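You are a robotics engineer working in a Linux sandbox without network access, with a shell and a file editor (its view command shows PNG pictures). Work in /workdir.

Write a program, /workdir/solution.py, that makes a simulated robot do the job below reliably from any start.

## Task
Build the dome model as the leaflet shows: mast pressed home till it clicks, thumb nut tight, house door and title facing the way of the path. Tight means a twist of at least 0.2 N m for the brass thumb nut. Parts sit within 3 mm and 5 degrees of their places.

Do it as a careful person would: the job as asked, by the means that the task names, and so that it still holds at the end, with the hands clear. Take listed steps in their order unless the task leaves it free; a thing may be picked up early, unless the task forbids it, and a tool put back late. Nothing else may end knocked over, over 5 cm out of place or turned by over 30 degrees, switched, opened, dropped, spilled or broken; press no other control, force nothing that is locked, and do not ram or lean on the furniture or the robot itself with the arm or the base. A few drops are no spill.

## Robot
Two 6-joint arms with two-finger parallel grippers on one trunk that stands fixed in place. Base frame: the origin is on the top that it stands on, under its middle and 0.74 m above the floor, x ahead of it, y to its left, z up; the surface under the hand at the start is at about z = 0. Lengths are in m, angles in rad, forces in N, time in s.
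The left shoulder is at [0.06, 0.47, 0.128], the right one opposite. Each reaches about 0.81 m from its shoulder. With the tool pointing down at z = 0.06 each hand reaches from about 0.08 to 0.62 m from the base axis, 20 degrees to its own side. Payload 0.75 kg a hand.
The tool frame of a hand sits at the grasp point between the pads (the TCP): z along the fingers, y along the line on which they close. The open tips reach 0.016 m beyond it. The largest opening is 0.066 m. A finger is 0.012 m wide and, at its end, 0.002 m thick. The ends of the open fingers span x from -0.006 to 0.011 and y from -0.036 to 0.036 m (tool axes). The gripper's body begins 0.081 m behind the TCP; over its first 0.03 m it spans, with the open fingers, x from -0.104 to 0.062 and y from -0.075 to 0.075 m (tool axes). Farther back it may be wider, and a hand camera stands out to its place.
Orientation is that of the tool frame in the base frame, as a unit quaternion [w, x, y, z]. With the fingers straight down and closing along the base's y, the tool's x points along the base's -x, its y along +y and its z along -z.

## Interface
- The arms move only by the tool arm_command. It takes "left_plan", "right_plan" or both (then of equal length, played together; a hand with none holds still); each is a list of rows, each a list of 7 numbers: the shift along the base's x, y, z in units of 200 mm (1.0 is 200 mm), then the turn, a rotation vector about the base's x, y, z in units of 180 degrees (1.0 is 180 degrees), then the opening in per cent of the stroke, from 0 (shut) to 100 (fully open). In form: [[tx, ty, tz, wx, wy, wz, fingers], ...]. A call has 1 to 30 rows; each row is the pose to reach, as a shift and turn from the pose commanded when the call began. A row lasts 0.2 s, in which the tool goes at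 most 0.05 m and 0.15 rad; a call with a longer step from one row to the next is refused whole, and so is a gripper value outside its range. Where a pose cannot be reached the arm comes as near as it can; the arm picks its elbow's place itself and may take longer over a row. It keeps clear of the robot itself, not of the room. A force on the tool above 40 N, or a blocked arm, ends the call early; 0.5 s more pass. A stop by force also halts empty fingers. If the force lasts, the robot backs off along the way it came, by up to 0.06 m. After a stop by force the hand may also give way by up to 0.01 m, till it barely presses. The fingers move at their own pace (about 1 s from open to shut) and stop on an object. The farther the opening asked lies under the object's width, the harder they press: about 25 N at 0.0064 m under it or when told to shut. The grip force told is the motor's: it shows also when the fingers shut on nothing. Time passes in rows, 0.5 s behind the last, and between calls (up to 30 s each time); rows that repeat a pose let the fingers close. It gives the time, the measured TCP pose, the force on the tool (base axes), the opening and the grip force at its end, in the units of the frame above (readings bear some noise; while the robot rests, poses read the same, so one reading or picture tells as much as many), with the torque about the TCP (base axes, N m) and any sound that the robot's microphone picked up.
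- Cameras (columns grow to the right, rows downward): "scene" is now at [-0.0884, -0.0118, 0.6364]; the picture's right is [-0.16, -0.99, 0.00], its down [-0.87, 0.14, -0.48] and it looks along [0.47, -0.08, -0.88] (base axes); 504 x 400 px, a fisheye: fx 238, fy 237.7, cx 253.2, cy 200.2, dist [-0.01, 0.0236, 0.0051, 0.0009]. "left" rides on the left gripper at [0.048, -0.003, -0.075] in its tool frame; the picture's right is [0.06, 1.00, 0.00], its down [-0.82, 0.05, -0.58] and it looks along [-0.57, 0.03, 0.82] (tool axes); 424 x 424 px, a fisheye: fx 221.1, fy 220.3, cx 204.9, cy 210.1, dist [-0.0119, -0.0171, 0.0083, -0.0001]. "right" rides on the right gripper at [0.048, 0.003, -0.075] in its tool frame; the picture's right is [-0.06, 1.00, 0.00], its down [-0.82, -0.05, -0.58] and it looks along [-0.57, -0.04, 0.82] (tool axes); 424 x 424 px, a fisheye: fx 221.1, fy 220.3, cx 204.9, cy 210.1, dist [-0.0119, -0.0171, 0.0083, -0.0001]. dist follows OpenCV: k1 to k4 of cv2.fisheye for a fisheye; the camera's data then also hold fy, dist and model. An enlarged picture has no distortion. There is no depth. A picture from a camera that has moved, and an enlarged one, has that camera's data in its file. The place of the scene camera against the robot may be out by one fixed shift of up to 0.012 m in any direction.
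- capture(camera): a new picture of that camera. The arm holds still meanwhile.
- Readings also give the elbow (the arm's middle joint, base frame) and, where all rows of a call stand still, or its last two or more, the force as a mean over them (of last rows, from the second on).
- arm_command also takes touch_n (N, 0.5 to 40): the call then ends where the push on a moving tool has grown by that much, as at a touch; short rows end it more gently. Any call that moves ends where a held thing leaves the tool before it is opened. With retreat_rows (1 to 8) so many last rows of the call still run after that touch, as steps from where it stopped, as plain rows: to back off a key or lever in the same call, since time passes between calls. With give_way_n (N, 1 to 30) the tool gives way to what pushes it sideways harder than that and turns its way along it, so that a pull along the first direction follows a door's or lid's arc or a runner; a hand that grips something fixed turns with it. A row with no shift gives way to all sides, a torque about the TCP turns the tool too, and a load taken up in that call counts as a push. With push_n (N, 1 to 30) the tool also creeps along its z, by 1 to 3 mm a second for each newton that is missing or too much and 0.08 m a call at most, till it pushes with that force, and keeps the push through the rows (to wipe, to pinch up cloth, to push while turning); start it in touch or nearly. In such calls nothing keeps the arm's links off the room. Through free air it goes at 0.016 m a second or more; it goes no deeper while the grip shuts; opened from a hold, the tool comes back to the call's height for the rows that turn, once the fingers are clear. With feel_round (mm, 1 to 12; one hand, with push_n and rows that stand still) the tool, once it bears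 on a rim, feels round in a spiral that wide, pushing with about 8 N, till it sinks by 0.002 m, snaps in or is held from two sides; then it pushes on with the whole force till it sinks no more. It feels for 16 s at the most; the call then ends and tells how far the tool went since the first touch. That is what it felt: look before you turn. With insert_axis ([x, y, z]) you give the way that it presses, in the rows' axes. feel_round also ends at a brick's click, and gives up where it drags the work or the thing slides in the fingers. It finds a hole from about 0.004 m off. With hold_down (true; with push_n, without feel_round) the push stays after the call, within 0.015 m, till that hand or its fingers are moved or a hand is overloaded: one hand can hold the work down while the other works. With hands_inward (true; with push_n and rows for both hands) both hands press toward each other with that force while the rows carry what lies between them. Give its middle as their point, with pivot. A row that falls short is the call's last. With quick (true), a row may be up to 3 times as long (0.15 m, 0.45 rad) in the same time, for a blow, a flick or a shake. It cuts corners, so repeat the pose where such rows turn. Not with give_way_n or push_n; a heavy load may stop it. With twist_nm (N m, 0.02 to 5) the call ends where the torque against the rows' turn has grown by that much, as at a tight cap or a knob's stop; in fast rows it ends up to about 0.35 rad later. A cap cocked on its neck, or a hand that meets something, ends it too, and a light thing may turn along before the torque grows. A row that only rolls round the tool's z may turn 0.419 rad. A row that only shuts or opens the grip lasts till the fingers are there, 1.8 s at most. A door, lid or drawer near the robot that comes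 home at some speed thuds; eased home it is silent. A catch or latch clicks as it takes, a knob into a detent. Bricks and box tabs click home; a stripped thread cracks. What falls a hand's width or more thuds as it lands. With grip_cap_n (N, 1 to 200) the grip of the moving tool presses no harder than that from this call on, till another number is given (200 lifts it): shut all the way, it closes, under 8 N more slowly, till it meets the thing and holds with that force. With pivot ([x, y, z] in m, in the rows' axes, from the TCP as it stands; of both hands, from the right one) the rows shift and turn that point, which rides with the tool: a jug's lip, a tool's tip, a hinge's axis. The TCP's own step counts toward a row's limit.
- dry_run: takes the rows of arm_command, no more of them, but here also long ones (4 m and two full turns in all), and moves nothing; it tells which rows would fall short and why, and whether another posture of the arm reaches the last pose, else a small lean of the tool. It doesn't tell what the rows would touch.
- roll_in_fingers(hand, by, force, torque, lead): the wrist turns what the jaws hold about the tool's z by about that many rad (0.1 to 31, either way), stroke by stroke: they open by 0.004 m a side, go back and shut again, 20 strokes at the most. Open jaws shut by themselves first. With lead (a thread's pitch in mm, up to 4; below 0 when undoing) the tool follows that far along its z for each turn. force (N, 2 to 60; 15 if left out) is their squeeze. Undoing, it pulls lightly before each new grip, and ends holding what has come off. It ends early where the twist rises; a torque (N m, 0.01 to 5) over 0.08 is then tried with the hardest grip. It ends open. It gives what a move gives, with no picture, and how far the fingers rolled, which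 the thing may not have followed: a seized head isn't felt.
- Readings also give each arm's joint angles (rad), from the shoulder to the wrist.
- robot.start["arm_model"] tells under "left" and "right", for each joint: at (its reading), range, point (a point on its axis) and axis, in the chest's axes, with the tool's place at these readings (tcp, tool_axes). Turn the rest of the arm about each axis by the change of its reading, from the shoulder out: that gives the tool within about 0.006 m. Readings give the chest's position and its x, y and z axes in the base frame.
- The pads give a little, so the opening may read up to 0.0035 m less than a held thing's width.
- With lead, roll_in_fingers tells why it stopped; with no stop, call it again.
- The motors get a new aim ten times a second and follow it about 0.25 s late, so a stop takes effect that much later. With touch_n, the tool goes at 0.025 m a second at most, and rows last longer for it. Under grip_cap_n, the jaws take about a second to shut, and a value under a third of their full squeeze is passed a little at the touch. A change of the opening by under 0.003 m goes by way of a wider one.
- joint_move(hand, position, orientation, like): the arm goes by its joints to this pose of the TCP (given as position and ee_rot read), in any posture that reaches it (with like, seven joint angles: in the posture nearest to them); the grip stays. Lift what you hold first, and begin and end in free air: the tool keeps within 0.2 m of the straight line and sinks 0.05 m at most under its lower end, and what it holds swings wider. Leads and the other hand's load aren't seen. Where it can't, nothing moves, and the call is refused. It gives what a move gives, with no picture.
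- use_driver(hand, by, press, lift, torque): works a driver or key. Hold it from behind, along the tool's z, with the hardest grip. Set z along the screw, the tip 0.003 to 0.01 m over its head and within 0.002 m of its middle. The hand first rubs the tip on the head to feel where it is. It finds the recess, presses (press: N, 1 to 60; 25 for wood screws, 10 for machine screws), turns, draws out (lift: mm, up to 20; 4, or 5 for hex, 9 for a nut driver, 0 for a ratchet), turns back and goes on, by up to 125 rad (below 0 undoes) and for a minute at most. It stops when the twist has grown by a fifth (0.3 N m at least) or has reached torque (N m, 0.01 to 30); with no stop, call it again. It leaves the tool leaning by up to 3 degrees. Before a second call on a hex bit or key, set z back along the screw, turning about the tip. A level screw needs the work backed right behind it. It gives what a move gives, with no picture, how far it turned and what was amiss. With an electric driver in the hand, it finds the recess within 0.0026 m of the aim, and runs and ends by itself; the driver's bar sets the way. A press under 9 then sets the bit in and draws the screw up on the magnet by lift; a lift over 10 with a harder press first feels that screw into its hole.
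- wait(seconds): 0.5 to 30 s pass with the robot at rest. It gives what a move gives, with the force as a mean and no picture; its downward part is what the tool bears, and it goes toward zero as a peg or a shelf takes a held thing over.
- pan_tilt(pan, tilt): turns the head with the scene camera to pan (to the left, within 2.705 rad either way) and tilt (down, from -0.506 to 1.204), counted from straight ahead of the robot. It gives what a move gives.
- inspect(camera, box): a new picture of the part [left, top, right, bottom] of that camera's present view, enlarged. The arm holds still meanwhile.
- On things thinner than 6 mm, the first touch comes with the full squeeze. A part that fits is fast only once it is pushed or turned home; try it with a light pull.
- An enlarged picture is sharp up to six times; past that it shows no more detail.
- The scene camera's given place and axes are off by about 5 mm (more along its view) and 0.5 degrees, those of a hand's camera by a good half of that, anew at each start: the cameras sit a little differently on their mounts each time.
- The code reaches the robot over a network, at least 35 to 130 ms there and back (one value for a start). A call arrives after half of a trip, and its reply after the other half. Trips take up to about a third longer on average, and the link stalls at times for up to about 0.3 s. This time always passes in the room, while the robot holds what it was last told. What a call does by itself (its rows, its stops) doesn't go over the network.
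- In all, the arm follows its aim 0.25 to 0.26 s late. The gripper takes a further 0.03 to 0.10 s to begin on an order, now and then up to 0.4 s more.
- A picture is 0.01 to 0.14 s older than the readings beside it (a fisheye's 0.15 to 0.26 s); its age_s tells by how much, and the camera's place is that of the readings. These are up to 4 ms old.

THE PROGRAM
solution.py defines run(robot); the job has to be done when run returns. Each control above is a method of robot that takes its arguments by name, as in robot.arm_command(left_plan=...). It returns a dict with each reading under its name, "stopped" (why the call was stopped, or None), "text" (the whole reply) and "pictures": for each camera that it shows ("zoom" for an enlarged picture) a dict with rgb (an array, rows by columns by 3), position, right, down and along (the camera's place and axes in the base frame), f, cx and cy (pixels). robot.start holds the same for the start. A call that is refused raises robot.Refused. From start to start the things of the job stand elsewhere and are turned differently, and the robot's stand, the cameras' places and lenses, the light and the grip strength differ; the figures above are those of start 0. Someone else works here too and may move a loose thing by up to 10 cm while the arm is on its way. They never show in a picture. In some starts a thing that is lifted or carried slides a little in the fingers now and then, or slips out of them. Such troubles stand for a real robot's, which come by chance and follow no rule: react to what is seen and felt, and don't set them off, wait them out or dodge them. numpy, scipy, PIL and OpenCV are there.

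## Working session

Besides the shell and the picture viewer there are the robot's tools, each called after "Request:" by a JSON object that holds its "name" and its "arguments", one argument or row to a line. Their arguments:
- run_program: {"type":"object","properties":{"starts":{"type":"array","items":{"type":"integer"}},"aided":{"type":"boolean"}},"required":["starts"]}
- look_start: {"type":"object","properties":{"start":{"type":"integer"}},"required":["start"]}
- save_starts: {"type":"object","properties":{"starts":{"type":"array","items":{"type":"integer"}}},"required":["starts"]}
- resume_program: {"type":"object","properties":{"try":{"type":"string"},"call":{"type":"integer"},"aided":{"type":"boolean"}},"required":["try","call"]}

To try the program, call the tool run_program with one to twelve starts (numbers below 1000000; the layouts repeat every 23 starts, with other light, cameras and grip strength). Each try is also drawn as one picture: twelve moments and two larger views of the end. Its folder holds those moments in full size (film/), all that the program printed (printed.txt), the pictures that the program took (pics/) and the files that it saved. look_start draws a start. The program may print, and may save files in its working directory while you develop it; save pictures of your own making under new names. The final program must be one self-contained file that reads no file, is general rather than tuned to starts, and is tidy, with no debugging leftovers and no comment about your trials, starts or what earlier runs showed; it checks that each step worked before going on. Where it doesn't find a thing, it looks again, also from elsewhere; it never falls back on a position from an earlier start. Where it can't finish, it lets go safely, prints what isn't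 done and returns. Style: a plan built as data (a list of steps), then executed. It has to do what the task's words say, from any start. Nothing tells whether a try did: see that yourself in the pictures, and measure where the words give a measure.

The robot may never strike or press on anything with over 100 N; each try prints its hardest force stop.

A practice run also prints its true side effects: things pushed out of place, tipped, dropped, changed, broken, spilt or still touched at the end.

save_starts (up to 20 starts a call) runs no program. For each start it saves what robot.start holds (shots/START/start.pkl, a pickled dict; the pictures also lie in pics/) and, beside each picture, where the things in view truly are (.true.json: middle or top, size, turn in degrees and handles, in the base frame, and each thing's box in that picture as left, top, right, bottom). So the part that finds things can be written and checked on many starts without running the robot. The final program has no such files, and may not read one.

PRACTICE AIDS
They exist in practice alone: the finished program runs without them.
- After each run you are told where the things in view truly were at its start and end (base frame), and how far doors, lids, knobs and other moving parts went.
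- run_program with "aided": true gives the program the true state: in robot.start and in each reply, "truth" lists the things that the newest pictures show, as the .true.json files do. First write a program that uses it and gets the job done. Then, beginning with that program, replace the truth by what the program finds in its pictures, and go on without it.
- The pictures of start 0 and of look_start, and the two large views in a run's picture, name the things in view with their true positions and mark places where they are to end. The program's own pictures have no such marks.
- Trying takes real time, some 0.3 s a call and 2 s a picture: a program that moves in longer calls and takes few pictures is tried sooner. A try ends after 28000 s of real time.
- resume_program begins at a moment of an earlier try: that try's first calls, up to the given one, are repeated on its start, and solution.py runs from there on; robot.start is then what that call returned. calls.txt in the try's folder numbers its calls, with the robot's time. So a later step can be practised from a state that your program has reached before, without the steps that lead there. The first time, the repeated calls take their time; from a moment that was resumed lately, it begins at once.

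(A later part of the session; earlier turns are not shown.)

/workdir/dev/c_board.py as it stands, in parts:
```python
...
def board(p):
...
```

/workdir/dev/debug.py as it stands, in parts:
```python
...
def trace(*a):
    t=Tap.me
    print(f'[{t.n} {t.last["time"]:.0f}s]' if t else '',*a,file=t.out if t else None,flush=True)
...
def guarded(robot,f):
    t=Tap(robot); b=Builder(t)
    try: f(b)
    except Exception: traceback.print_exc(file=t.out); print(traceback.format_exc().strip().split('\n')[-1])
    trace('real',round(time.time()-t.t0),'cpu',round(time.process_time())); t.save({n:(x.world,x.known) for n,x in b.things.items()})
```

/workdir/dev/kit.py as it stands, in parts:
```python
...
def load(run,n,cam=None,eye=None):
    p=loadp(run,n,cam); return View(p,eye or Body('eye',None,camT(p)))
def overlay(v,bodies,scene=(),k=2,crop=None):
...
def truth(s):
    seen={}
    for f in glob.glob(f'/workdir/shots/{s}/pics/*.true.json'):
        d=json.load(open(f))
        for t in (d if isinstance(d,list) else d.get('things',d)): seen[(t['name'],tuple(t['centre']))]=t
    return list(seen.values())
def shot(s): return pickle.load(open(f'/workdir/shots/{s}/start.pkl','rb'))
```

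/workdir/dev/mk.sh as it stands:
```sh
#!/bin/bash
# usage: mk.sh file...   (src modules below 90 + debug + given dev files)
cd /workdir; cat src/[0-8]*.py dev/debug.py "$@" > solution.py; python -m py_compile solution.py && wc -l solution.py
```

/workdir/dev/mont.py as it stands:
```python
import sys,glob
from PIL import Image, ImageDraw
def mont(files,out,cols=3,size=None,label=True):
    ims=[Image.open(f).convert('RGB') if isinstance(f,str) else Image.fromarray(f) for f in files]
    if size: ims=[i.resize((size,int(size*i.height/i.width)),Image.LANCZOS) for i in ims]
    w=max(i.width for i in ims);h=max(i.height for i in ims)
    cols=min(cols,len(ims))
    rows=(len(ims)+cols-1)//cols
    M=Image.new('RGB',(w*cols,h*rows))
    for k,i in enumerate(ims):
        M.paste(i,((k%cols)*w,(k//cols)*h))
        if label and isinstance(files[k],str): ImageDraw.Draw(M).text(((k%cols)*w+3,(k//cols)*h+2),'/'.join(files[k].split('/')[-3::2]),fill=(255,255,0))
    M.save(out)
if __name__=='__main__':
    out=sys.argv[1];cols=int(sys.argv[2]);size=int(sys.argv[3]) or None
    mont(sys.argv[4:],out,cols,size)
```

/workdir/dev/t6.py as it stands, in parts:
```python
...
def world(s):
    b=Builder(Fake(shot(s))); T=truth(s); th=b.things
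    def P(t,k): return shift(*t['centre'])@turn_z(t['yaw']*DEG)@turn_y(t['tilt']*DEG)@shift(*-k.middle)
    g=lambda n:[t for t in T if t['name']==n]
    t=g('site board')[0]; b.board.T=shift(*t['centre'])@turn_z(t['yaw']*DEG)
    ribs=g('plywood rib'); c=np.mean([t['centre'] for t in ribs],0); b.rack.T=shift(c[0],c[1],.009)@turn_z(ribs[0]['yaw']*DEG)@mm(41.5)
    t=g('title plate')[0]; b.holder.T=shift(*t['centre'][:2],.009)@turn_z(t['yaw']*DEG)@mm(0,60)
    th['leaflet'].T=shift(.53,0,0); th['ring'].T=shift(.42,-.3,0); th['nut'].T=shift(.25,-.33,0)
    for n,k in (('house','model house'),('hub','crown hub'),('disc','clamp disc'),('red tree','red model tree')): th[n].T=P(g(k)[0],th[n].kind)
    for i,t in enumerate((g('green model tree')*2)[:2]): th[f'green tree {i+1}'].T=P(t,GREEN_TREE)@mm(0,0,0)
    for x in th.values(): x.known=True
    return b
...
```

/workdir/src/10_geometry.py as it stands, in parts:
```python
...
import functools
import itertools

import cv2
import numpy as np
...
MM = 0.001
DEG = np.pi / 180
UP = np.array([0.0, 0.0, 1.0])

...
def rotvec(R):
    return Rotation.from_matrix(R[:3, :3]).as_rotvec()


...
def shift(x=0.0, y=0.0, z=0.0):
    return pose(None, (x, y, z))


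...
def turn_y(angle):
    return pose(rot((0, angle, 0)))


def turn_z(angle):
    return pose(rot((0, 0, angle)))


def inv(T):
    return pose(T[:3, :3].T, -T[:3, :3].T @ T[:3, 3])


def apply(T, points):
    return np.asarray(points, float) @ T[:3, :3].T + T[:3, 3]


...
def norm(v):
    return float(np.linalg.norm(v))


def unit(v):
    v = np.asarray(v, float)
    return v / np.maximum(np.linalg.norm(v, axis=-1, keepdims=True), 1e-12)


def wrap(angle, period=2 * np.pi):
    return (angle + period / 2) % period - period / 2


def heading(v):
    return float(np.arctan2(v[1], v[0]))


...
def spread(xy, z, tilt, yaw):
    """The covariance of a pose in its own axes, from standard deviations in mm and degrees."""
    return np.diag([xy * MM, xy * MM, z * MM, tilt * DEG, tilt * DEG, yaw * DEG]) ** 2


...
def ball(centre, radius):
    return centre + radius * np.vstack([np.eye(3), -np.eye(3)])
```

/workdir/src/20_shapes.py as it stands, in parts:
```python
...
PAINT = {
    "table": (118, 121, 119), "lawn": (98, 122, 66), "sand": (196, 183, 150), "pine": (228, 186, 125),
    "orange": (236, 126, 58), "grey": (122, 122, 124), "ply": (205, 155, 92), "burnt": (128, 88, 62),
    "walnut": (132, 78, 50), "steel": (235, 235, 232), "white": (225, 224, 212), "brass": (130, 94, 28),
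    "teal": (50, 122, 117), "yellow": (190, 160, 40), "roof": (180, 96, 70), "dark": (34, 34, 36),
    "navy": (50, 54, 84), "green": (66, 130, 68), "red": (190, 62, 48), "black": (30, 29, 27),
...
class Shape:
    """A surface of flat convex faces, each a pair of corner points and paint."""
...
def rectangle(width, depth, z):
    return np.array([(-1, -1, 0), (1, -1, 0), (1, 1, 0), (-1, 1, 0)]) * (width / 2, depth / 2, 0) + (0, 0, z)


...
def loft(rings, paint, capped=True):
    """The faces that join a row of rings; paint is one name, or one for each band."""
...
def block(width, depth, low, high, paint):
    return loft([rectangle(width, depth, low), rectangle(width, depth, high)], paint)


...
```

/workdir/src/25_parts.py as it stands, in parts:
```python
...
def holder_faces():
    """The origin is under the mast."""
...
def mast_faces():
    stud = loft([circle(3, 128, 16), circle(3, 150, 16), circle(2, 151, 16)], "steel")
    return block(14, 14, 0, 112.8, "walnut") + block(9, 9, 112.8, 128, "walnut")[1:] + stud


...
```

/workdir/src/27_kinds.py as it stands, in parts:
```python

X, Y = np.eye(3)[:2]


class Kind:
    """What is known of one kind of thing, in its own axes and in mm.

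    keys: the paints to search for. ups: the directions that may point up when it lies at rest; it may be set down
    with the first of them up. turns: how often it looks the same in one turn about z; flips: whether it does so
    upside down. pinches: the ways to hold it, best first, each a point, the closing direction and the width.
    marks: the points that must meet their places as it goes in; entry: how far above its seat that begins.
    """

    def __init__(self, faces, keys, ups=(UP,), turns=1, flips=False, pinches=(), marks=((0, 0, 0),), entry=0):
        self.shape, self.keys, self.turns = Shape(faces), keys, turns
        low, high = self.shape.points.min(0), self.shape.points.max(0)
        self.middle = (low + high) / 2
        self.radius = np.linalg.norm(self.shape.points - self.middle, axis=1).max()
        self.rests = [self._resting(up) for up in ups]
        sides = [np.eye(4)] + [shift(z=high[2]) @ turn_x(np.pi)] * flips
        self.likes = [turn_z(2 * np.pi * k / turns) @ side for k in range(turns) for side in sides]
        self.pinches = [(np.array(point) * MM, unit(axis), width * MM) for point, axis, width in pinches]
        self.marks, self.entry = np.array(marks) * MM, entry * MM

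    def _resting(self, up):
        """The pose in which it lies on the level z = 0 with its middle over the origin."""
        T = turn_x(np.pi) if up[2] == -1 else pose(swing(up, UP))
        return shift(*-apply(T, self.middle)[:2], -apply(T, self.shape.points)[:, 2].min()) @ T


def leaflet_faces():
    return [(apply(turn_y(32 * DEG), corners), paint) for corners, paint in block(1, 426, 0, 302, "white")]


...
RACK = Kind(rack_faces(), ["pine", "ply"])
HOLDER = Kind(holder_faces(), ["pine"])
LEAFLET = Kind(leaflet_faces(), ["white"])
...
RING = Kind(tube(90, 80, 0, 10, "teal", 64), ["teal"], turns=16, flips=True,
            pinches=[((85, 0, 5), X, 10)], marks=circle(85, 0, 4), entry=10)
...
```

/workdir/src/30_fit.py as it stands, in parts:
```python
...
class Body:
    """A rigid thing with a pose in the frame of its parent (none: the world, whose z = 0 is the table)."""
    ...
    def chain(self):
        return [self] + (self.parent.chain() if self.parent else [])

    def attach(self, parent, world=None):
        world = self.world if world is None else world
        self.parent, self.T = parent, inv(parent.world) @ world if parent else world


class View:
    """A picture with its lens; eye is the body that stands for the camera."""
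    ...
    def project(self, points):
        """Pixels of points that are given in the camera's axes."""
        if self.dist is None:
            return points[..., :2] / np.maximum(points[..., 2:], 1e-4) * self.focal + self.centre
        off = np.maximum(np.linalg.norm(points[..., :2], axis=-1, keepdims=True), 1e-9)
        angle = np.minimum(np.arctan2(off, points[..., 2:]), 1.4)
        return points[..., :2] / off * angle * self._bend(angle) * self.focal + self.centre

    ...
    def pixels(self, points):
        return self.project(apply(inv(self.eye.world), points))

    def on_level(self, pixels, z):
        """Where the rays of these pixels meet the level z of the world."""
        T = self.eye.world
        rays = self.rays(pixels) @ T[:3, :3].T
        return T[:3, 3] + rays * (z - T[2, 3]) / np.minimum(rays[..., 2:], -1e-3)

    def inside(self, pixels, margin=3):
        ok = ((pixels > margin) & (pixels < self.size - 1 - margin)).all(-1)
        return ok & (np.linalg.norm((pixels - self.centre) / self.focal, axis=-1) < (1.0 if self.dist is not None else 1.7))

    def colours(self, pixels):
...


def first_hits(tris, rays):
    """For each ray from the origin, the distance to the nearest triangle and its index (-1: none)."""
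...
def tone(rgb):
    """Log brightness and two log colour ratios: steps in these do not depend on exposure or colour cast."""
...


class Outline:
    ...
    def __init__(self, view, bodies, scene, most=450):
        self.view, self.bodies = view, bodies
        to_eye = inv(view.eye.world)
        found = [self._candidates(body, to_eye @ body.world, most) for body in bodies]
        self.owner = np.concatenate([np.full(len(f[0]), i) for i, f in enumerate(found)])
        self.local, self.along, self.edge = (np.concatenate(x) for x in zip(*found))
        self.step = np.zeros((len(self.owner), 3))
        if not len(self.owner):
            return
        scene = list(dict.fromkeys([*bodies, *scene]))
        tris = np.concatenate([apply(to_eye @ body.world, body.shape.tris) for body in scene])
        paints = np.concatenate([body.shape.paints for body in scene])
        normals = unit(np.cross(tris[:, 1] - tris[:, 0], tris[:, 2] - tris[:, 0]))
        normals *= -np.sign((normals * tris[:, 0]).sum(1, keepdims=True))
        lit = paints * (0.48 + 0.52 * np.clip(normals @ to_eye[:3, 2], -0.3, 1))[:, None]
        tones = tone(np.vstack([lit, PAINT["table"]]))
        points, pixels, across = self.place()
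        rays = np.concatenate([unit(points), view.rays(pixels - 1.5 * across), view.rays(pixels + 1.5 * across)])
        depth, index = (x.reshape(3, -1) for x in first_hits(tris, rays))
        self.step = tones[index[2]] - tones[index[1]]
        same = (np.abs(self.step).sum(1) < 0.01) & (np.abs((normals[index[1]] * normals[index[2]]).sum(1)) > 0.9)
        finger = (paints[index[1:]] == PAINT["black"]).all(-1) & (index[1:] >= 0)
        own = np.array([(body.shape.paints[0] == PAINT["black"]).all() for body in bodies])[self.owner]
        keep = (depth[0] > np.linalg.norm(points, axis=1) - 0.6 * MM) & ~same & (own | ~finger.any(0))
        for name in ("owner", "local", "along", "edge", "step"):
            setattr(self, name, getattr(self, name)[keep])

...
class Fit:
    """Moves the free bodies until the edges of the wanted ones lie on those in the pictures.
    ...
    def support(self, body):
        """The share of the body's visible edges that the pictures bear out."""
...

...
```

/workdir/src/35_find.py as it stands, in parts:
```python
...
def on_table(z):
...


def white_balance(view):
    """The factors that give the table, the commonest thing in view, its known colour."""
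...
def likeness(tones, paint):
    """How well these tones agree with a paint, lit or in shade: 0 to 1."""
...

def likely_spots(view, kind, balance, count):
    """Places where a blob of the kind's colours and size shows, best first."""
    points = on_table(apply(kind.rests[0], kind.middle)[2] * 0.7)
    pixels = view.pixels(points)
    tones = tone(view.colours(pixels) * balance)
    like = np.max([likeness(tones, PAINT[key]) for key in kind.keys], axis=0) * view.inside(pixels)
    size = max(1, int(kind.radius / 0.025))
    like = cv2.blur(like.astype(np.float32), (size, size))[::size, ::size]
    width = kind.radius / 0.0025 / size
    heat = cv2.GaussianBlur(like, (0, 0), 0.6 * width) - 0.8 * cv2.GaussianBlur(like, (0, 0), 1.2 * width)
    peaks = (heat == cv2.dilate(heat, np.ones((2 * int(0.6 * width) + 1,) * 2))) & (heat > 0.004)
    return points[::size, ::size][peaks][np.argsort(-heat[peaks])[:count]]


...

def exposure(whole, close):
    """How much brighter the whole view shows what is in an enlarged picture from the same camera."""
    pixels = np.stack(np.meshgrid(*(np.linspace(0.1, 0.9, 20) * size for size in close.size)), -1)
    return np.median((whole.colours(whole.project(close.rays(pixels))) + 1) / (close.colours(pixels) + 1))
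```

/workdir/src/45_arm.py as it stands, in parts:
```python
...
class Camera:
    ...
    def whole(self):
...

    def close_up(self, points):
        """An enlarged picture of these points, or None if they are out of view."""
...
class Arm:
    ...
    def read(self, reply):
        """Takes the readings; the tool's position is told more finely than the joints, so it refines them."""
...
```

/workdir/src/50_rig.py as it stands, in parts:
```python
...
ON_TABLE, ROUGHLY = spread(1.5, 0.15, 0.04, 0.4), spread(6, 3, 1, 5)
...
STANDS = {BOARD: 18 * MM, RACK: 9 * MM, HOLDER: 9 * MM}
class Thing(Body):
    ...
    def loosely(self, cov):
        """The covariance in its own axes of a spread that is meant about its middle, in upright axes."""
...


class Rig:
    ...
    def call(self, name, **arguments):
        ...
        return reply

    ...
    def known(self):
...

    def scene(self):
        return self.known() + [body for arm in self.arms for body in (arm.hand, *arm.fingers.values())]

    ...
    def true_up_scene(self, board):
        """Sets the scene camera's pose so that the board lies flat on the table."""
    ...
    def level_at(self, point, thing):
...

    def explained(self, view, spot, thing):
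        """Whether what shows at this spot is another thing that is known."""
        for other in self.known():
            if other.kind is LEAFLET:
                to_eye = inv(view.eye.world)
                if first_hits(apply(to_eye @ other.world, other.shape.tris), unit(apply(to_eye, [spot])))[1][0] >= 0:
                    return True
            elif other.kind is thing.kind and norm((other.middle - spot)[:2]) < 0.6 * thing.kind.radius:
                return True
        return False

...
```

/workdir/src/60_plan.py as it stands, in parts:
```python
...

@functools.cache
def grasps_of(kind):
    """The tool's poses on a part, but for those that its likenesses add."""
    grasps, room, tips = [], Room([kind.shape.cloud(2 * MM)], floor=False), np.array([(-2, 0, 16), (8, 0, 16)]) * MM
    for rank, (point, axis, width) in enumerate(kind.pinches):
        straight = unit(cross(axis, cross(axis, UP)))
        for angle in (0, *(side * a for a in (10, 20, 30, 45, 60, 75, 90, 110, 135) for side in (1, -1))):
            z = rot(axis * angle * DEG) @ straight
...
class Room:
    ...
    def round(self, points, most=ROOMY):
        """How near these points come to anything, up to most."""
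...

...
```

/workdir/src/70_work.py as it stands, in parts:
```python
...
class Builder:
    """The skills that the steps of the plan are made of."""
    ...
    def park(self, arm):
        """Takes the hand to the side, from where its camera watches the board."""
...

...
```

View /workdir/v/a.png

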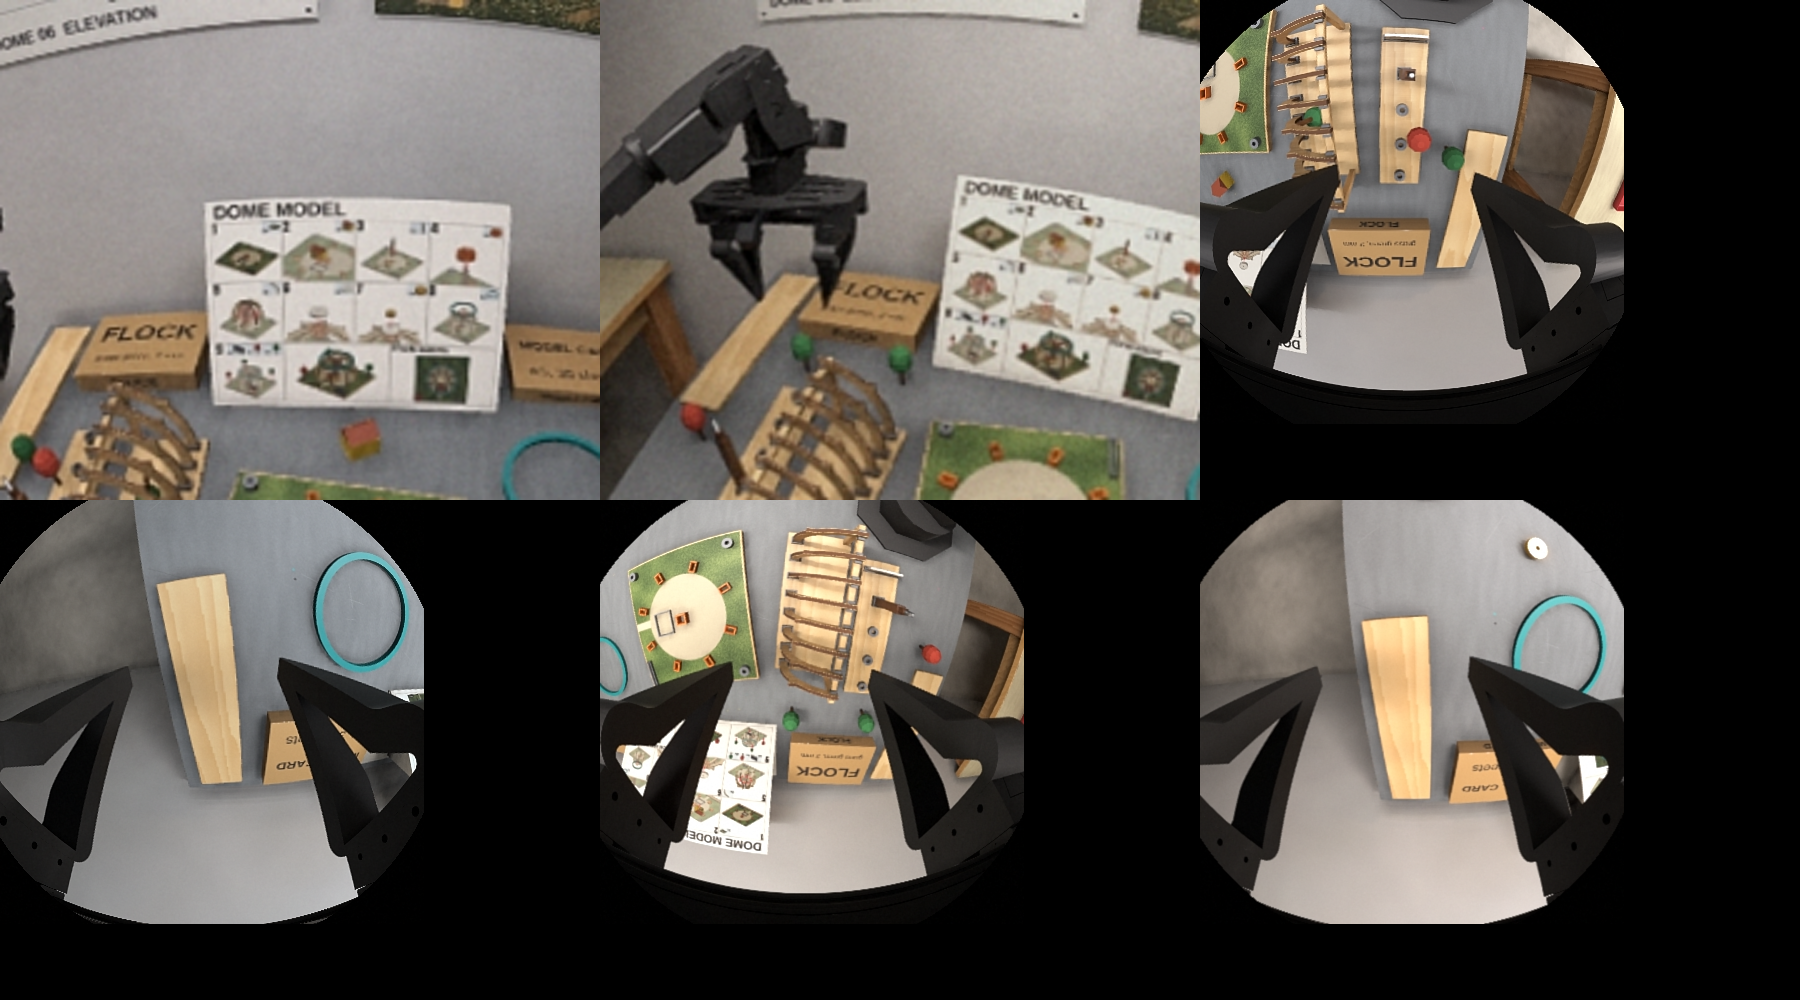

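```bash
cd /workdir; ls runs/015_start0/pics | sed -n '7,10p;$p'; cat > dev/sh.py <<'E'
"""sh.py RUN[:START] SIZE n n fN ...   n: picture of call n; fN: all views of the fit logged at call N with overlay"""
from kit import *
def rundir(a):
    r,_,s=a.partition(':'); return glob.glob(f'/workdir/runs/{int(r):03d}_start{s or "*"}')[0]
def pic(d,n):
    f=(glob.glob(f'{d}/pics/{n+1:03d}_*.png'))[0]; p=json.load(open(f[:-4]+'.json')); p['rgb']=np.array(Image.open(f).convert('RGB')); return p
class Fake:
    def __init__(s,st): s.start=st
def restore(d,f):
    b=Builder(Fake(pickle.load(open(d+'/start.pkl','rb'))))
    for n,T in f['poses'].items(): b.things[n].parent=None; b.things[n].T=T; b.things[n].known=True
    for a,(T,gap,err,q) in zip(b.rig.arms,f['hands']):
        a.hand.T=T; a.gap=gap; a.errors=err; a.q=q
        for s,x in a.fingers.items(): x.T=shift(0,s*gap/2)
    return b,[View(pic(d,n),Body('e',None,E)) for n,E in zip(f['ns'],f['eyes'])]
if __name__=='__main__':
    d=rundir(sys.argv[1]); size=int(sys.argv[2]); ims=[]
    for a in sys.argv[3:]:
        if a[0]=='f':
            n,_,k=a[1:].partition('.'); f=[f for f in pickle.load(open(d+'/log.pkl','rb'))[1] if int(n) in f['ns']][-1]; b,vs=restore(d,f)
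            for i,v in enumerate(vs):
                if not k or str(i) in k: ims.append(overlay(v,[b.things[w] for w in f['wanted']],b.rig.scene()))
        else: ims.append(pic(d,int(a))['rgb'])
    mont(ims,'/workdir/v/a.png',max(1,min(1800//size,4)),size)
E
cd dev; python sh.py 15 450 3 13 27 28
```

```text
004_scene.json
004_scene.png
005_zoom.json
005_zoom.png
031_left.png
```

View /workdir/v/a.png

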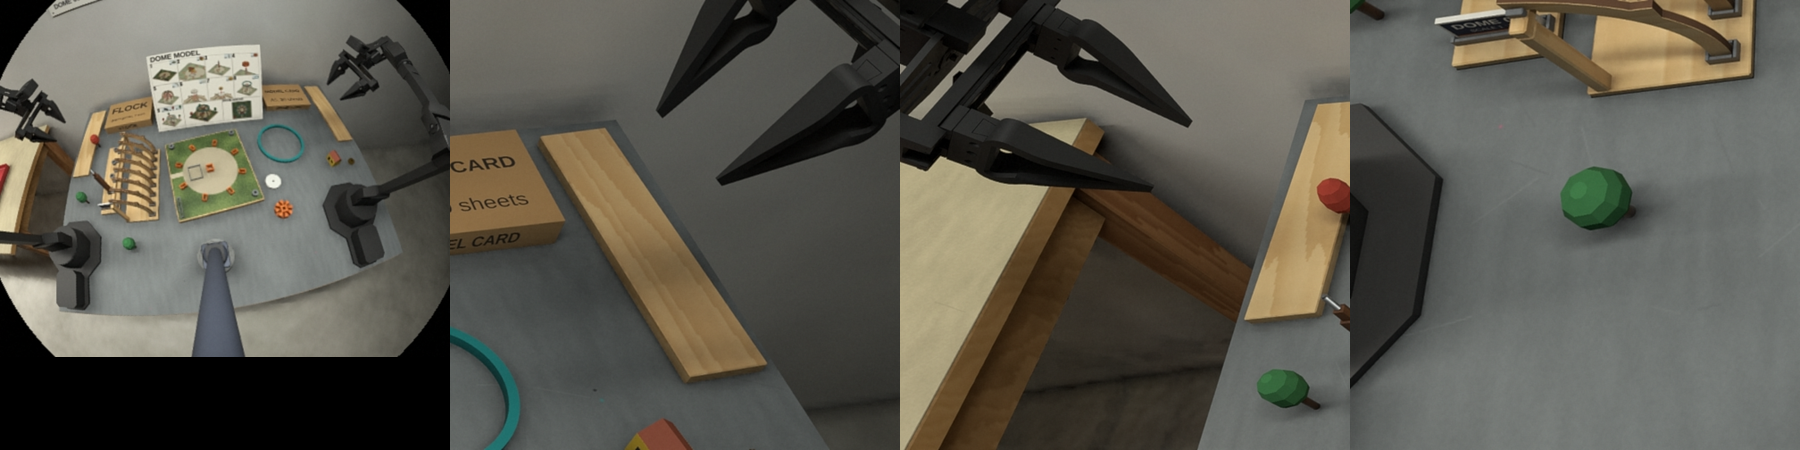

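```bash
cd /workdir/dev; python - <<'E'
s=open('sh.py').read()
s=s.replace('''    f=(glob.glob(f'{d}/pics/{n+1:03d}_*.png'))[0];''','''    f=picfiles(d)[n];''')
s=s.replace("def pic(d,n):",'''@functools.cache
def logof(d): return pickle.load(open(d+'/log.pkl','rb'))
@functools.cache
def picfiles(d):
    fs=sorted((f for f in glob.glob(d+'/pics/*.png') if int(os.path.basename(f).split('_')[0])),key=lambda f:int(os.path.basename(f).split('_')[0]))
    ns=[x[0] for x in logof(d)[0] if x[1] in('capture','inspect')]; return dict(zip(ns[::-1],fs[::-1]))
def pic(d,n):''').replace("pickle.load(open(d+'/log.pkl','rb'))[1] if","logof(d)[1] if")
open('sh.py','w').write(s)
E
tail -8 ../runs/015_start0/calls.txt; python - <<'E'
from sh import *
d=rundir('15'); f=logof(d)[1][-1]; b,vs=restore(d,f)
p=pic(d,3); v=View(p,Body('e',None,logof(d)[1][0]['eyes'][0])); bal=white_balance(v)
print(bal, (v.rgb[176:184,389:398]*bal).round().astype(int)[2:6].reshape(-1,3)[::2].T)
mont([overlay(vs[0],[b.board,b.rack]),cv2.resize(v.rgb[150:210,350:410],None,fx=8,fy=8)],'../v/a.png',2,500)
print(f['hands'][0], len(picfiles(d)))
E
```

```text
21 21.8 s inspect
22 21.9 s inspect
23 22.6 s inspect
24 22.9 s inspect
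25 23.2 s inspect
26 24.4 s inspect
27 25.3 s inspect
28 25.7 s capture
[ 1.    0.99  1.  ] [[ 93  63  54  72  94  66  60  46  72  79  61  54  56  85  62  61  59  65]
 [ 93  54  44  66  95  59  47  35  68  76  48  41  46  82  55  48  46  56]
 [ 85  36  21  53  92  42  20   9  55  66  22  10  22  74  37  18  16  41]]
(array([[ 0.06,  1.  , -0.08,  0.33],
       [ 0.81, -0.09, -0.58,  0.4 ],
       [-0.59, -0.03, -0.81,  0.28],
       [ 0.  ,  0.  ,  0.  ,  1.  ]]), 0.066, array([ 0.,  0.,  0.,  0.,  0.,  0.,  0.,  0.,  0.,  0.,  0.,  0.,  0.,  0.,  0.]), array([-0.16, -0.22,  1.76,  0.61,  1.77, -1.74])) 26
```

View /workdir/v/a.png

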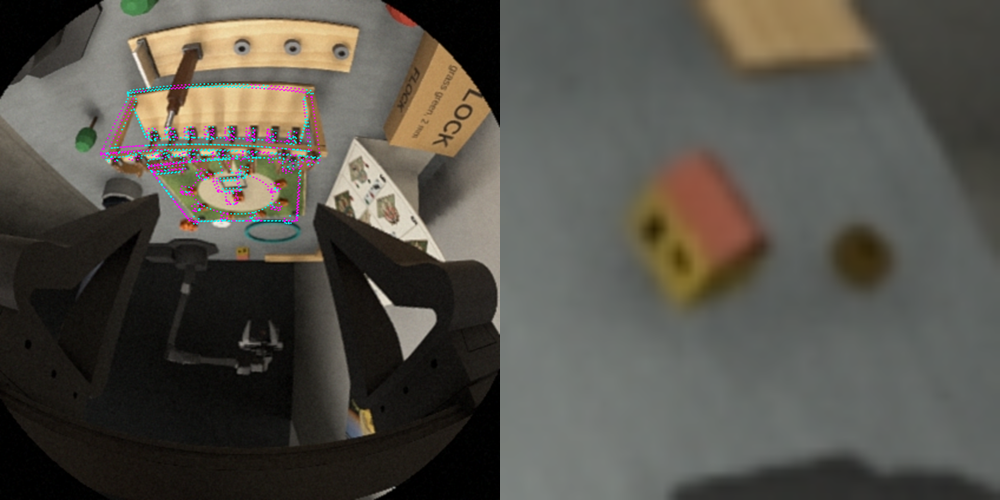

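```bash
cd /workdir; python - <<'E'
s=open('src/30_fit.py').read()
s=s.replace("scene = list(dict.fromkeys([*bodies, *scene]))","scene = [body for body in dict.fromkeys([*bodies, *scene]) if body is not view.eye.parent]")
open('src/30_fit.py','w').write(s)
s=open('src/20_shapes.py').read()
s=s.replace('"brass": (130, 94, 28)','"brass": (100, 75, 28)')
open('src/20_shapes.py','w').write(s)
s=open('src/27_kinds.py').read()
s=s.replace('''    return [(apply(turn_y(32 * DEG), corners), paint) for corners, paint in block(1, 426, 0, 302, "white")]''','''    return loft([apply(turn_y(32 * DEG), rectangle(1, 426, z)) for z in np.linspace(0, 302, 11)], "white")''')
s=s.replace('''        self.rests = [self._resting(up) for up in ups]
''','''        self.rests = [self._resting(up) for up in ups]
        self.height = max(apply(rest, self.shape.points)[:, 2].max() for rest in self.rests)
''')
open('src/27_kinds.py','w').write(s)

s=open('src/35_find.py').read()
a=s.index('def likely_spots'); b=s.index('def exposure')
s=s[:a]+s[b:]+'''

class Search:
    """Looks by colour for a thing, with what stands in it, in one view; covers are triangles that hide it."""

    def __init__(self, view, balance, group, covers):
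        self.view, self.balance, self.kind = view, balance, group[0].kind
        self.tris = np.concatenate([apply(inv(group[0].world) @ member.world, member.shape.tris) for member in group])
        paints = np.concatenate([member.shape.paints for member in group])
        self.paints, self.painted = np.unique(paints, axis=0, return_inverse=True)
        covers = apply(inv(view.eye.world), covers)
        self.covered = np.zeros(view.size[::-1], np.uint8)
        for corners in view.project(covers[(unit(covers)[..., 2] > 0.4).all(1)]):
            cv2.fillConvexPoly(self.covered, np.round(corners).astype(np.int32), 1)

    def _sample(self, pixels):
        """The tones at these pixels, whether each is open to view, and how like the thing's key paints it is."""
        tones = tone(self.view.colours(pixels) * self.balance)
        column, row = np.moveaxis(np.clip(np.round(pixels), 0, self.view.size - 1).astype(int), -1, 0)
        clear = self.view.inside(pixels, 0) & (self.covered[row, column] == 0)
        keyed = np.max([likeness(tones, PAINT[key]) for key in self.kind.keys], axis=0) * clear
        return tones, clear, keyed.astype(np.float32)

    def spots(self, count):
        """Places where a blob of the thing's colours and size shows, best first."""
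        points = on_table(0.4 * self.kind.height)
        size = max(1, int(self.kind.radius / 0.025))
        like = cv2.blur(self._sample(self.view.pixels(points))[2], (size, size))[::size, ::size]
        width = self.kind.radius / 0.0025 / size * (0.75 if self.kind is RING else 0.4)
        heat = cv2.GaussianBlur(like, (0, 0), width) - 0.8 * cv2.GaussianBlur(like, (0, 0), 2 * width)
        peaks = (heat == cv2.dilate(heat, np.ones((2 * int(width) + 1,) * 2))) & (heat > 0.004)
        return points[::size, ::size][peaks][np.argsort(-heat[peaks])[:count]]

    def guesses(self, spot, level, cells=48, slide=12):
        """For each way of resting on the level near the spot: poses with how well their colours match, best first."""
        view, kind = self.view, self.kind
        to_eye, pixel = inv(view.eye.world), view.pixels(spot)
        pitch = 2.4 * kind.radius / norm(apply(to_eye, spot)) * view.focal[0] / cells
        steps = (np.arange(cells + 2 * slide) - (cells + 2 * slide - 1) / 2) * pitch
        grid = pixel + np.stack(np.meshgrid(steps, steps), -1)
        rays = view.rays(grid[slide:-slide, slide:-slide]).reshape(-1, 3)
        tones, clear, keyed = self._sample(grid)
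        likes = [np.where(clear, likeness(tones, paint), 0.25).astype(np.float32) for paint in self.paints]
        for rest in kind.rests:
            height, found = level + apply(rest, kind.middle)[2], []
            for yaw in np.arange(0, 360 / (kind.turns if abs(rest[2, 2]) > 0.99 else 1) - 1, 12) * DEG:
                T = shift(*view.on_level(pixel, height)[:2], level) @ turn_z(yaw) @ rest
                index = first_hits(apply(to_eye @ T, self.tris), rays)[1].reshape(cells, cells)
                masks = [((self.painted.ravel()[index] == i) & (index >= 0)).astype(np.float32) for i in range(len(likes))]
                weights = np.array([mask.sum() for mask in masks]) ** 0.6 + 1e-6
                halo = cv2.dilate(sum(masks), np.ones((7, 7))) - cv2.dilate(sum(masks), np.ones((3, 3)))
                score = -0.7 * cv2.matchTemplate(keyed, halo / (halo.sum() + 1), cv2.TM_CCORR)
                for like, mask, weight in zip(likes, masks, weights / weights.sum()):
                    score += float(weight) * cv2.matchTemplate(like, mask / max(mask.sum(), 1), cv2.TM_CCORR)
                _, best, _, place = cv2.minMaxLoc(score)
                T[:3, 3] += view.on_level(pixel + (np.array(place) - slide) * pitch, height) - view.on_level(pixel, height)
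                found.append((best, T))
            yield sorted(found, key=lambda pair: -pair[0])
'''
open('src/35_find.py','w').write(s)

s=open('src/50_rig.py').read()
s=s[:s.index('    def explained(')]
s+='''    def covers(self, thing):
        """The triangles of known things in front of which the thing can hardly show."""
        covers = [np.zeros((0, 3, 3))]
        for other in self.known():
            tris = apply(other.world, other.shape.tris)
            behind = thing.kind not in STANDS and (other.kind in STANDS or other.kind is LEAFLET)
            covers.append(tris[tris[..., 2].mean(1) > 0.7 * thing.kind.height + 0.02] if behind else tris)
        return np.concatenate(covers)

    def find(self, thing, camera, view, doubt=ROUGHLY):
        """Searches the camera's whole view for the thing and checks the best places close up."""
        kind, group = thing.kind, [thing] + self.riders(thing)
        for member in group:
            member.known = False
        balance, covers = white_balance(view), self.covers(thing)
        search = Search(view, balance, group, covers)
        rough = [max((found[0] for found in search.guesses(spot, self.level_at(spot, thing))), key=FIRST)
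                 for spot in search.spots(7)]
        for _, T in sorted(rough, key=FIRST, reverse=True)[:4]:
            spot = apply(T, kind.middle)
            close = camera.close_up(ball(spot, 1.4 * kind.radius))
            if close is None:
                continue
            search, tried = Search(close, balance * exposure(view, close), group, covers), []
            for found in search.guesses(spot, self.level_at(spot, thing)):
                for score, T in distinct(found, 6 // len(kind.rests)):
                    thing.attach(None, T)
                    fit = Fit([close], group, {thing: thing.loosely(doubt)}, self.scene(), (20, 8, 4))
                    tried.append((fit.hit.sum() / (len(fit.hit) + 8) + 0.7 * score, thing.T, fit.support(thing), score))
            _, thing.T, support, score = max(tried, key=FIRST)
            trace("find", thing.name, thing.middle / MM, round(heading(thing.T[:, 0]) / DEG), thing.T[2, :3], *[f'{t[2]:.2f}/{t[3]:.2f}' for t in tried])
            if support > 0.58 and score > 0.25:
                for member in group:
                    member.known = True
                return True
        return False


def distinct(found, count):
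    """The first few of these scored poses that are turned differently."""
    kept = []
    for score, T in found:
        if len(kept) < count and all(norm(rotvec(inv(T) @ other)) > 0.3 for _, other in kept):
            kept.append((score, T))
    return kept
'''
s=s.replace('''    def scene(self):''','''    def riders(self, thing):
        """The things that stand in or on this one."""
        return [other for other in self.things if thing in other.chain()[1:]]

    def scene(self):''')
open('src/50_rig.py','w').write(s)
s=open('src/10_geometry.py').read()
s=s.replace('import itertools\n','import itertools\nimport operator\n').replace('UP = np.array([0.0, 0.0, 1.0])','X, Y, UP = np.eye(3)\nFIRST = operator.itemgetter(0)')
open('src/10_geometry.py','w').write(s)
s=open('src/27_kinds.py').read().replace('X, Y = np.eye(3)[:2]\n\n\n','')
open('src/27_kinds.py','w').write(s)
E
cat > dev/t7.py <<'E'
from sh import *
import kit
# finder on start pictures, using the fisheye itself (upsampled) as the close-up
def up(self,points):
    px=self.lens.pixels(points); m=(px.min(0)+px.max(0))/2; half=max(np.ptp(px,axis=0).max()/2,42); k=min(252/half,2.5)
    M=np.array([[k,0,252-k*m[0]],[0,k,252-k*m[1]]]); L=self.lens
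    return View(dict(rgb=cv2.warpAffine(L.rgb,M,(504,504),flags=cv2.INTER_CUBIC),f=L.focal[0]*k,fy=L.focal[1]*k,cx=L.centre[0]*k+M[0,2],cy=L.centre[1]*k+M[1,2],dist=L.dist),self.eye)
Camera.close_up=up
for s in map(int,sys.argv[1:]):
    log=[]; kit.trace=lambda *a:log.append(a); kit.trace_fit=lambda *a:0
    b=Builder(Fake(shot(s))); rig=b.rig; v=rig.camera.lens; t0=time.time()
    rig.find(b.board,rig.camera,v,spread(15,15,1,6)); rig.true_up_scene(b.board); T=truth(s); tb=[t for t in T if t['name']=='site board'][0]
    off=b.board.at-tb['centre']; out=f'{s} yaw {wrap(heading(b.board.T[:,0])/DEG-tb["yaw"],360):.0f}'
    for th in rig.things[1:]:
        if th.parent is None:
            n=len(log); ok=rig.find(th,rig.camera,v); x=b.things['title'] if th is b.holder else b.things['rib 4'] if th is b.rack else th
            d=min(norm(x.middle-off-t['centre']) for t in T)*1000
            best=max(log[-1][5:]) if len(log)>n else ''
            if not ok or len(log)-n>1 or (d>12 and th.name not in('leaflet','ring','nut')): out+=f' | {th.name} {"ok" if ok else "NO"} n{len(log)-n} d{d:.0f} {best}'
    print(out,f'{time.time()-t0:.0f}s',flush=True)
E
cd dev; (python t7.py $(seq 0 11) > /tmp/a.txt 2>&1 & python t7.py $(seq 12 22) > /tmp/b.txt 2>&1; wait); cat /tmp/a.txt /tmp/b.txt
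```

```text
0 yaw -0 | leaflet NO n4 d1055 0.09/0.53 | holder NO n4 d313 0.36/0.26 | nut ok n2 d94 0.60/0.29 20s
1 yaw -0 | leaflet NO n4 d282 0.52/0.60 | red tree ok n1 d60 0.71/0.43 18s
2 yaw 0 | leaflet NO n4 d388 0.48/0.45 | holder NO n4 d369 0.34/0.30 20s
3 yaw 0 | leaflet NO n4 d388 0.25/0.68 | rack NO n4 d446 0.22/0.27 | holder NO n4 d262 0.48/0.26 | disc NO n4 d205 0.48/0.48 | nut NO n4 d76 0.33/0.13 | red tree ok n1 d19 0.65/0.46 | green tree 2 NO n4 d427 0.39/0.08 21s
4 yaw 0 | leaflet NO n4 d1160 0.00/0.35 | holder NO n4 d496 0.36/0.20 | disc NO n4 d161 0.47/0.50 | red tree ok n1 d56 0.66/0.38 | green tree 1 ok n1 d62 0.77/0.39 20s
5 yaw -0 | leaflet NO n4 d184 0.45/0.42 | holder NO n4 d55 0.40/0.23 | disc ok n2 d300 0.58/0.55 | nut NO n4 d102 0.47/0.20 | green tree 2 NO n4 d331 0.38/0.17 21s
6 yaw -1 | leaflet NO n4 d735 0.34/0.46 | holder NO n4 d360 0.44/0.21 | disc NO n4 d225 0.43/0.49 20s
7 yaw 0 | leaflet NO n4 d247 0.35/0.35 | holder NO n4 d428 0.37/0.26 | nut NO n4 d80 0.17/0.13 20s
8 yaw -1 | leaflet NO n4 d348 0.39/0.40 | holder NO n4 d522 0.34/0.24 | red tree ok n1 d15 0.64/0.51 | green tree 1 NO n4 d166 0.46/0.11 | green tree 2 NO n4 d166 0.46/0.11 26s
9 yaw 0 | leaflet NO n4 d736 0.20/0.39 | rack ok n2 d4 0.80/0.30 | holder NO n4 d283 0.20/0.26 | ring NO n2 d300 0.08/0.00 | nut NO n4 d370 0.33/0.11 22s
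10 yaw 1 | leaflet NO n4 d476 0.36/0.51 | rack ok n2 d5 0.79/0.25 | holder NO n4 d460 0.35/0.26 | red tree ok n1 d13 0.69/0.49 | green tree 2 ok n1 d47 0.69/0.33 25s
11 yaw -0 | leaflet NO n4 d133 0.39/0.29 | rack NO n4 d92 0.25/0.25 | holder ok n2 d159 0.59/0.35 | red tree NO n4 d85 0.42/0.20 23s
12 yaw 0 | leaflet NO n4 d359 0.40/0.35 | rack ok n2 d3 0.62/0.25 | holder NO n4 d80 0.73/0.23 | nut NO n4 d106 0.36/0.19 | red tree ok n1 d12 0.73/0.38 21s
13 yaw -0 | leaflet NO n4 d995 0.45/0.34 | rack NO n4 d636 0.00/0.25 | holder NO n4 d384 0.48/0.25 | red tree ok n1 d69 0.73/0.35 21s
14 yaw -0 | leaflet NO n4 d755 0.38/0.60 | rack NO n4 d279 0.23/0.26 | holder NO n4 d465 0.42/0.20 | nut NO n4 d238 0.72/0.20 | green tree 2 ok n1 d16 0.73/0.38 20s
15 yaw 1 | leaflet NO n4 d320 0.45/0.36 | holder NO n4 d77 0.17/0.24 | house NO n4 d87 0.26/0.15 | green tree 1 ok n1 d52 0.60/0.32 | green tree 2 NO n4 d32 0.24/0.23 22s
16 yaw 0 | leaflet NO n4 d275 0.37/0.27 | rack ok n2 d1 0.86/0.29 | holder NO n4 d440 0.07/0.25 | hub NO n4 d120 0.33/0.06 | green tree 2 NO n4 d237 0.54/0.11 20s
17 yaw -1 | leaflet NO n4 d249 0.54/0.33 | rack ok n3 d3 0.82/0.29 | holder NO n4 d51 0.25/0.23 | house NO n4 d20 0.23/0.05 | disc NO n4 d129 0.44/0.47 | green tree 2 NO n4 d33 0.60/0.07 24s
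18 yaw -0 | leaflet NO n4 d296 0.43/0.38 | holder NO n4 d188 0.37/0.32 | disc NO n4 d208 0.10/0.52 | green tree 1 ok n2 d2 0.77/0.28 | green tree 2 NO n4 d2 0.67/0.23 20s
19 yaw 0 | leaflet NO n4 d443 0.16/0.54 | rack NO n4 d94 0.32/0.22 | holder NO n4 d202 0.33/0.25 | nut NO n4 d103 0.50/0.22 | red tree ok n1 d49 0.60/0.48 | green tree 2 ok n1 d52 0.70/0.34 23s
20 yaw 0 | leaflet NO n4 d233 0.37/0.29 | rack ok n2 d1 0.83/0.28 | holder ok n1 d325 0.59/0.40 19s
21 yaw -0 | leaflet NO n4 d269 0.23/0.47 | rack ok n2 d2 0.83/0.29 | holder NO n4 d204 0.51/0.37 | disc ok n3 d410 0.60/0.50 20s
22 yaw 0 | leaflet NO n4 d311 0.29/0.52 | holder NO n4 d353 0.32/0.27 | disc NO n4 d326 0.28/0.43 | green tree 1 ok n1 d23 0.65/0.54 21s
```

```bash
cd /workdir; python - <<'E'
s=open('src/27_kinds.py').read()
s=s.replace('''    def __init__(self, faces, keys, ups=(UP,), turns=1, flips=False, pinches=(), marks=((0, 0, 0),), entry=0):
        self.shape, self.keys, self.turns = Shape(faces), keys, turns
        low, high = self.shape.points.min(0), self.shape.points.max(0)
        self.middle = (low + high) / 2
        self.radius = np.linalg.norm(self.shape.points - self.middle, axis=1).max()
''','''    def __init__(self, faces, keys, ups=(UP,), turns=1, flips=False, pinches=(), marks=((0, 0, 0),), entry=0, sign=None):
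        self.shape, self.keys, self.turns = Shape(faces), keys, turns
        points = Shape(sign or faces).points
        low, high = points.min(0), points.max(0)
        self.middle = (low + high) / 2
        self.radius = np.linalg.norm(points - self.middle, axis=1).max()
''')
s=s.replace('''    marks: the points that must meet their places as it goes in; entry: how far above its seat that begins.
''','''    marks: the points that must meet their places as it goes in; entry: how far above its seat that begins.
    sign: the faces of something on it that is easier to make out than the thing itself.
''')
s=s.replace('''HOLDER = Kind(holder_faces(), ["pine"])''','''HOLDER = Kind(holder_faces(), ["walnut"], sign=mast_faces())''')
s=s.replace("self.height = max(apply(rest, self.shape.points)","self.height = max(apply(rest, points)")
open('src/27_kinds.py','w').write(s)
s=open('src/35_find.py').read()
s=s.replace("(0.75 if self.kind is RING else 0.4)","(0.75 if self.kind is RING else 0.55)")
s=s.replace("(heat > 0.004)","(heat > 0.002)")
s=s.replace("** 0.6 + 1e-6","** 0.8 + 1e-6")
s=s.replace('''        for rest in kind.rests:
            height, found = level + apply(rest, kind.middle)[2], []
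            for yaw in np.arange(0, 360 / (kind.turns if abs(rest[2, 2]) > 0.99 else 1) - 1, 12) * DEG:
''','''        for rest in kind.rests:
            height, found = level + apply(rest, kind.middle)[2], []
            yaws = (-24, 25, 6) if kind is LEAFLET else (0, 360 / (kind.turns if abs(rest[2, 2]) > 0.99 else 1) - 1, 12)
            for yaw in np.arange(*yaws) * DEG:
''')
s=s.replace('''            cv2.fillConvexPoly(self.covered, np.round(corners).astype(np.int32), 1)
''','''            cv2.fillConvexPoly(self.covered, np.round(corners).astype(np.int32), 1)
''')
open('src/35_find.py','w').write(s)
E
cat > dev/e7.py <<'E'

def run(robot):
    def f(b):
        rig=b.rig
        for arm in rig.arms: b.park(arm)
        rig.camera.whole()
        for y in (40,140,240):
            for x in (40,140,240,340): rig.call('inspect',camera='scene',box=[x,y,x+126,y+126])
        for arm in rig.arms: arm.camera.whole()
    guarded(robot,f)
E
dev/mk.sh dev/e7.py
```

```text
1563 solution.py
```

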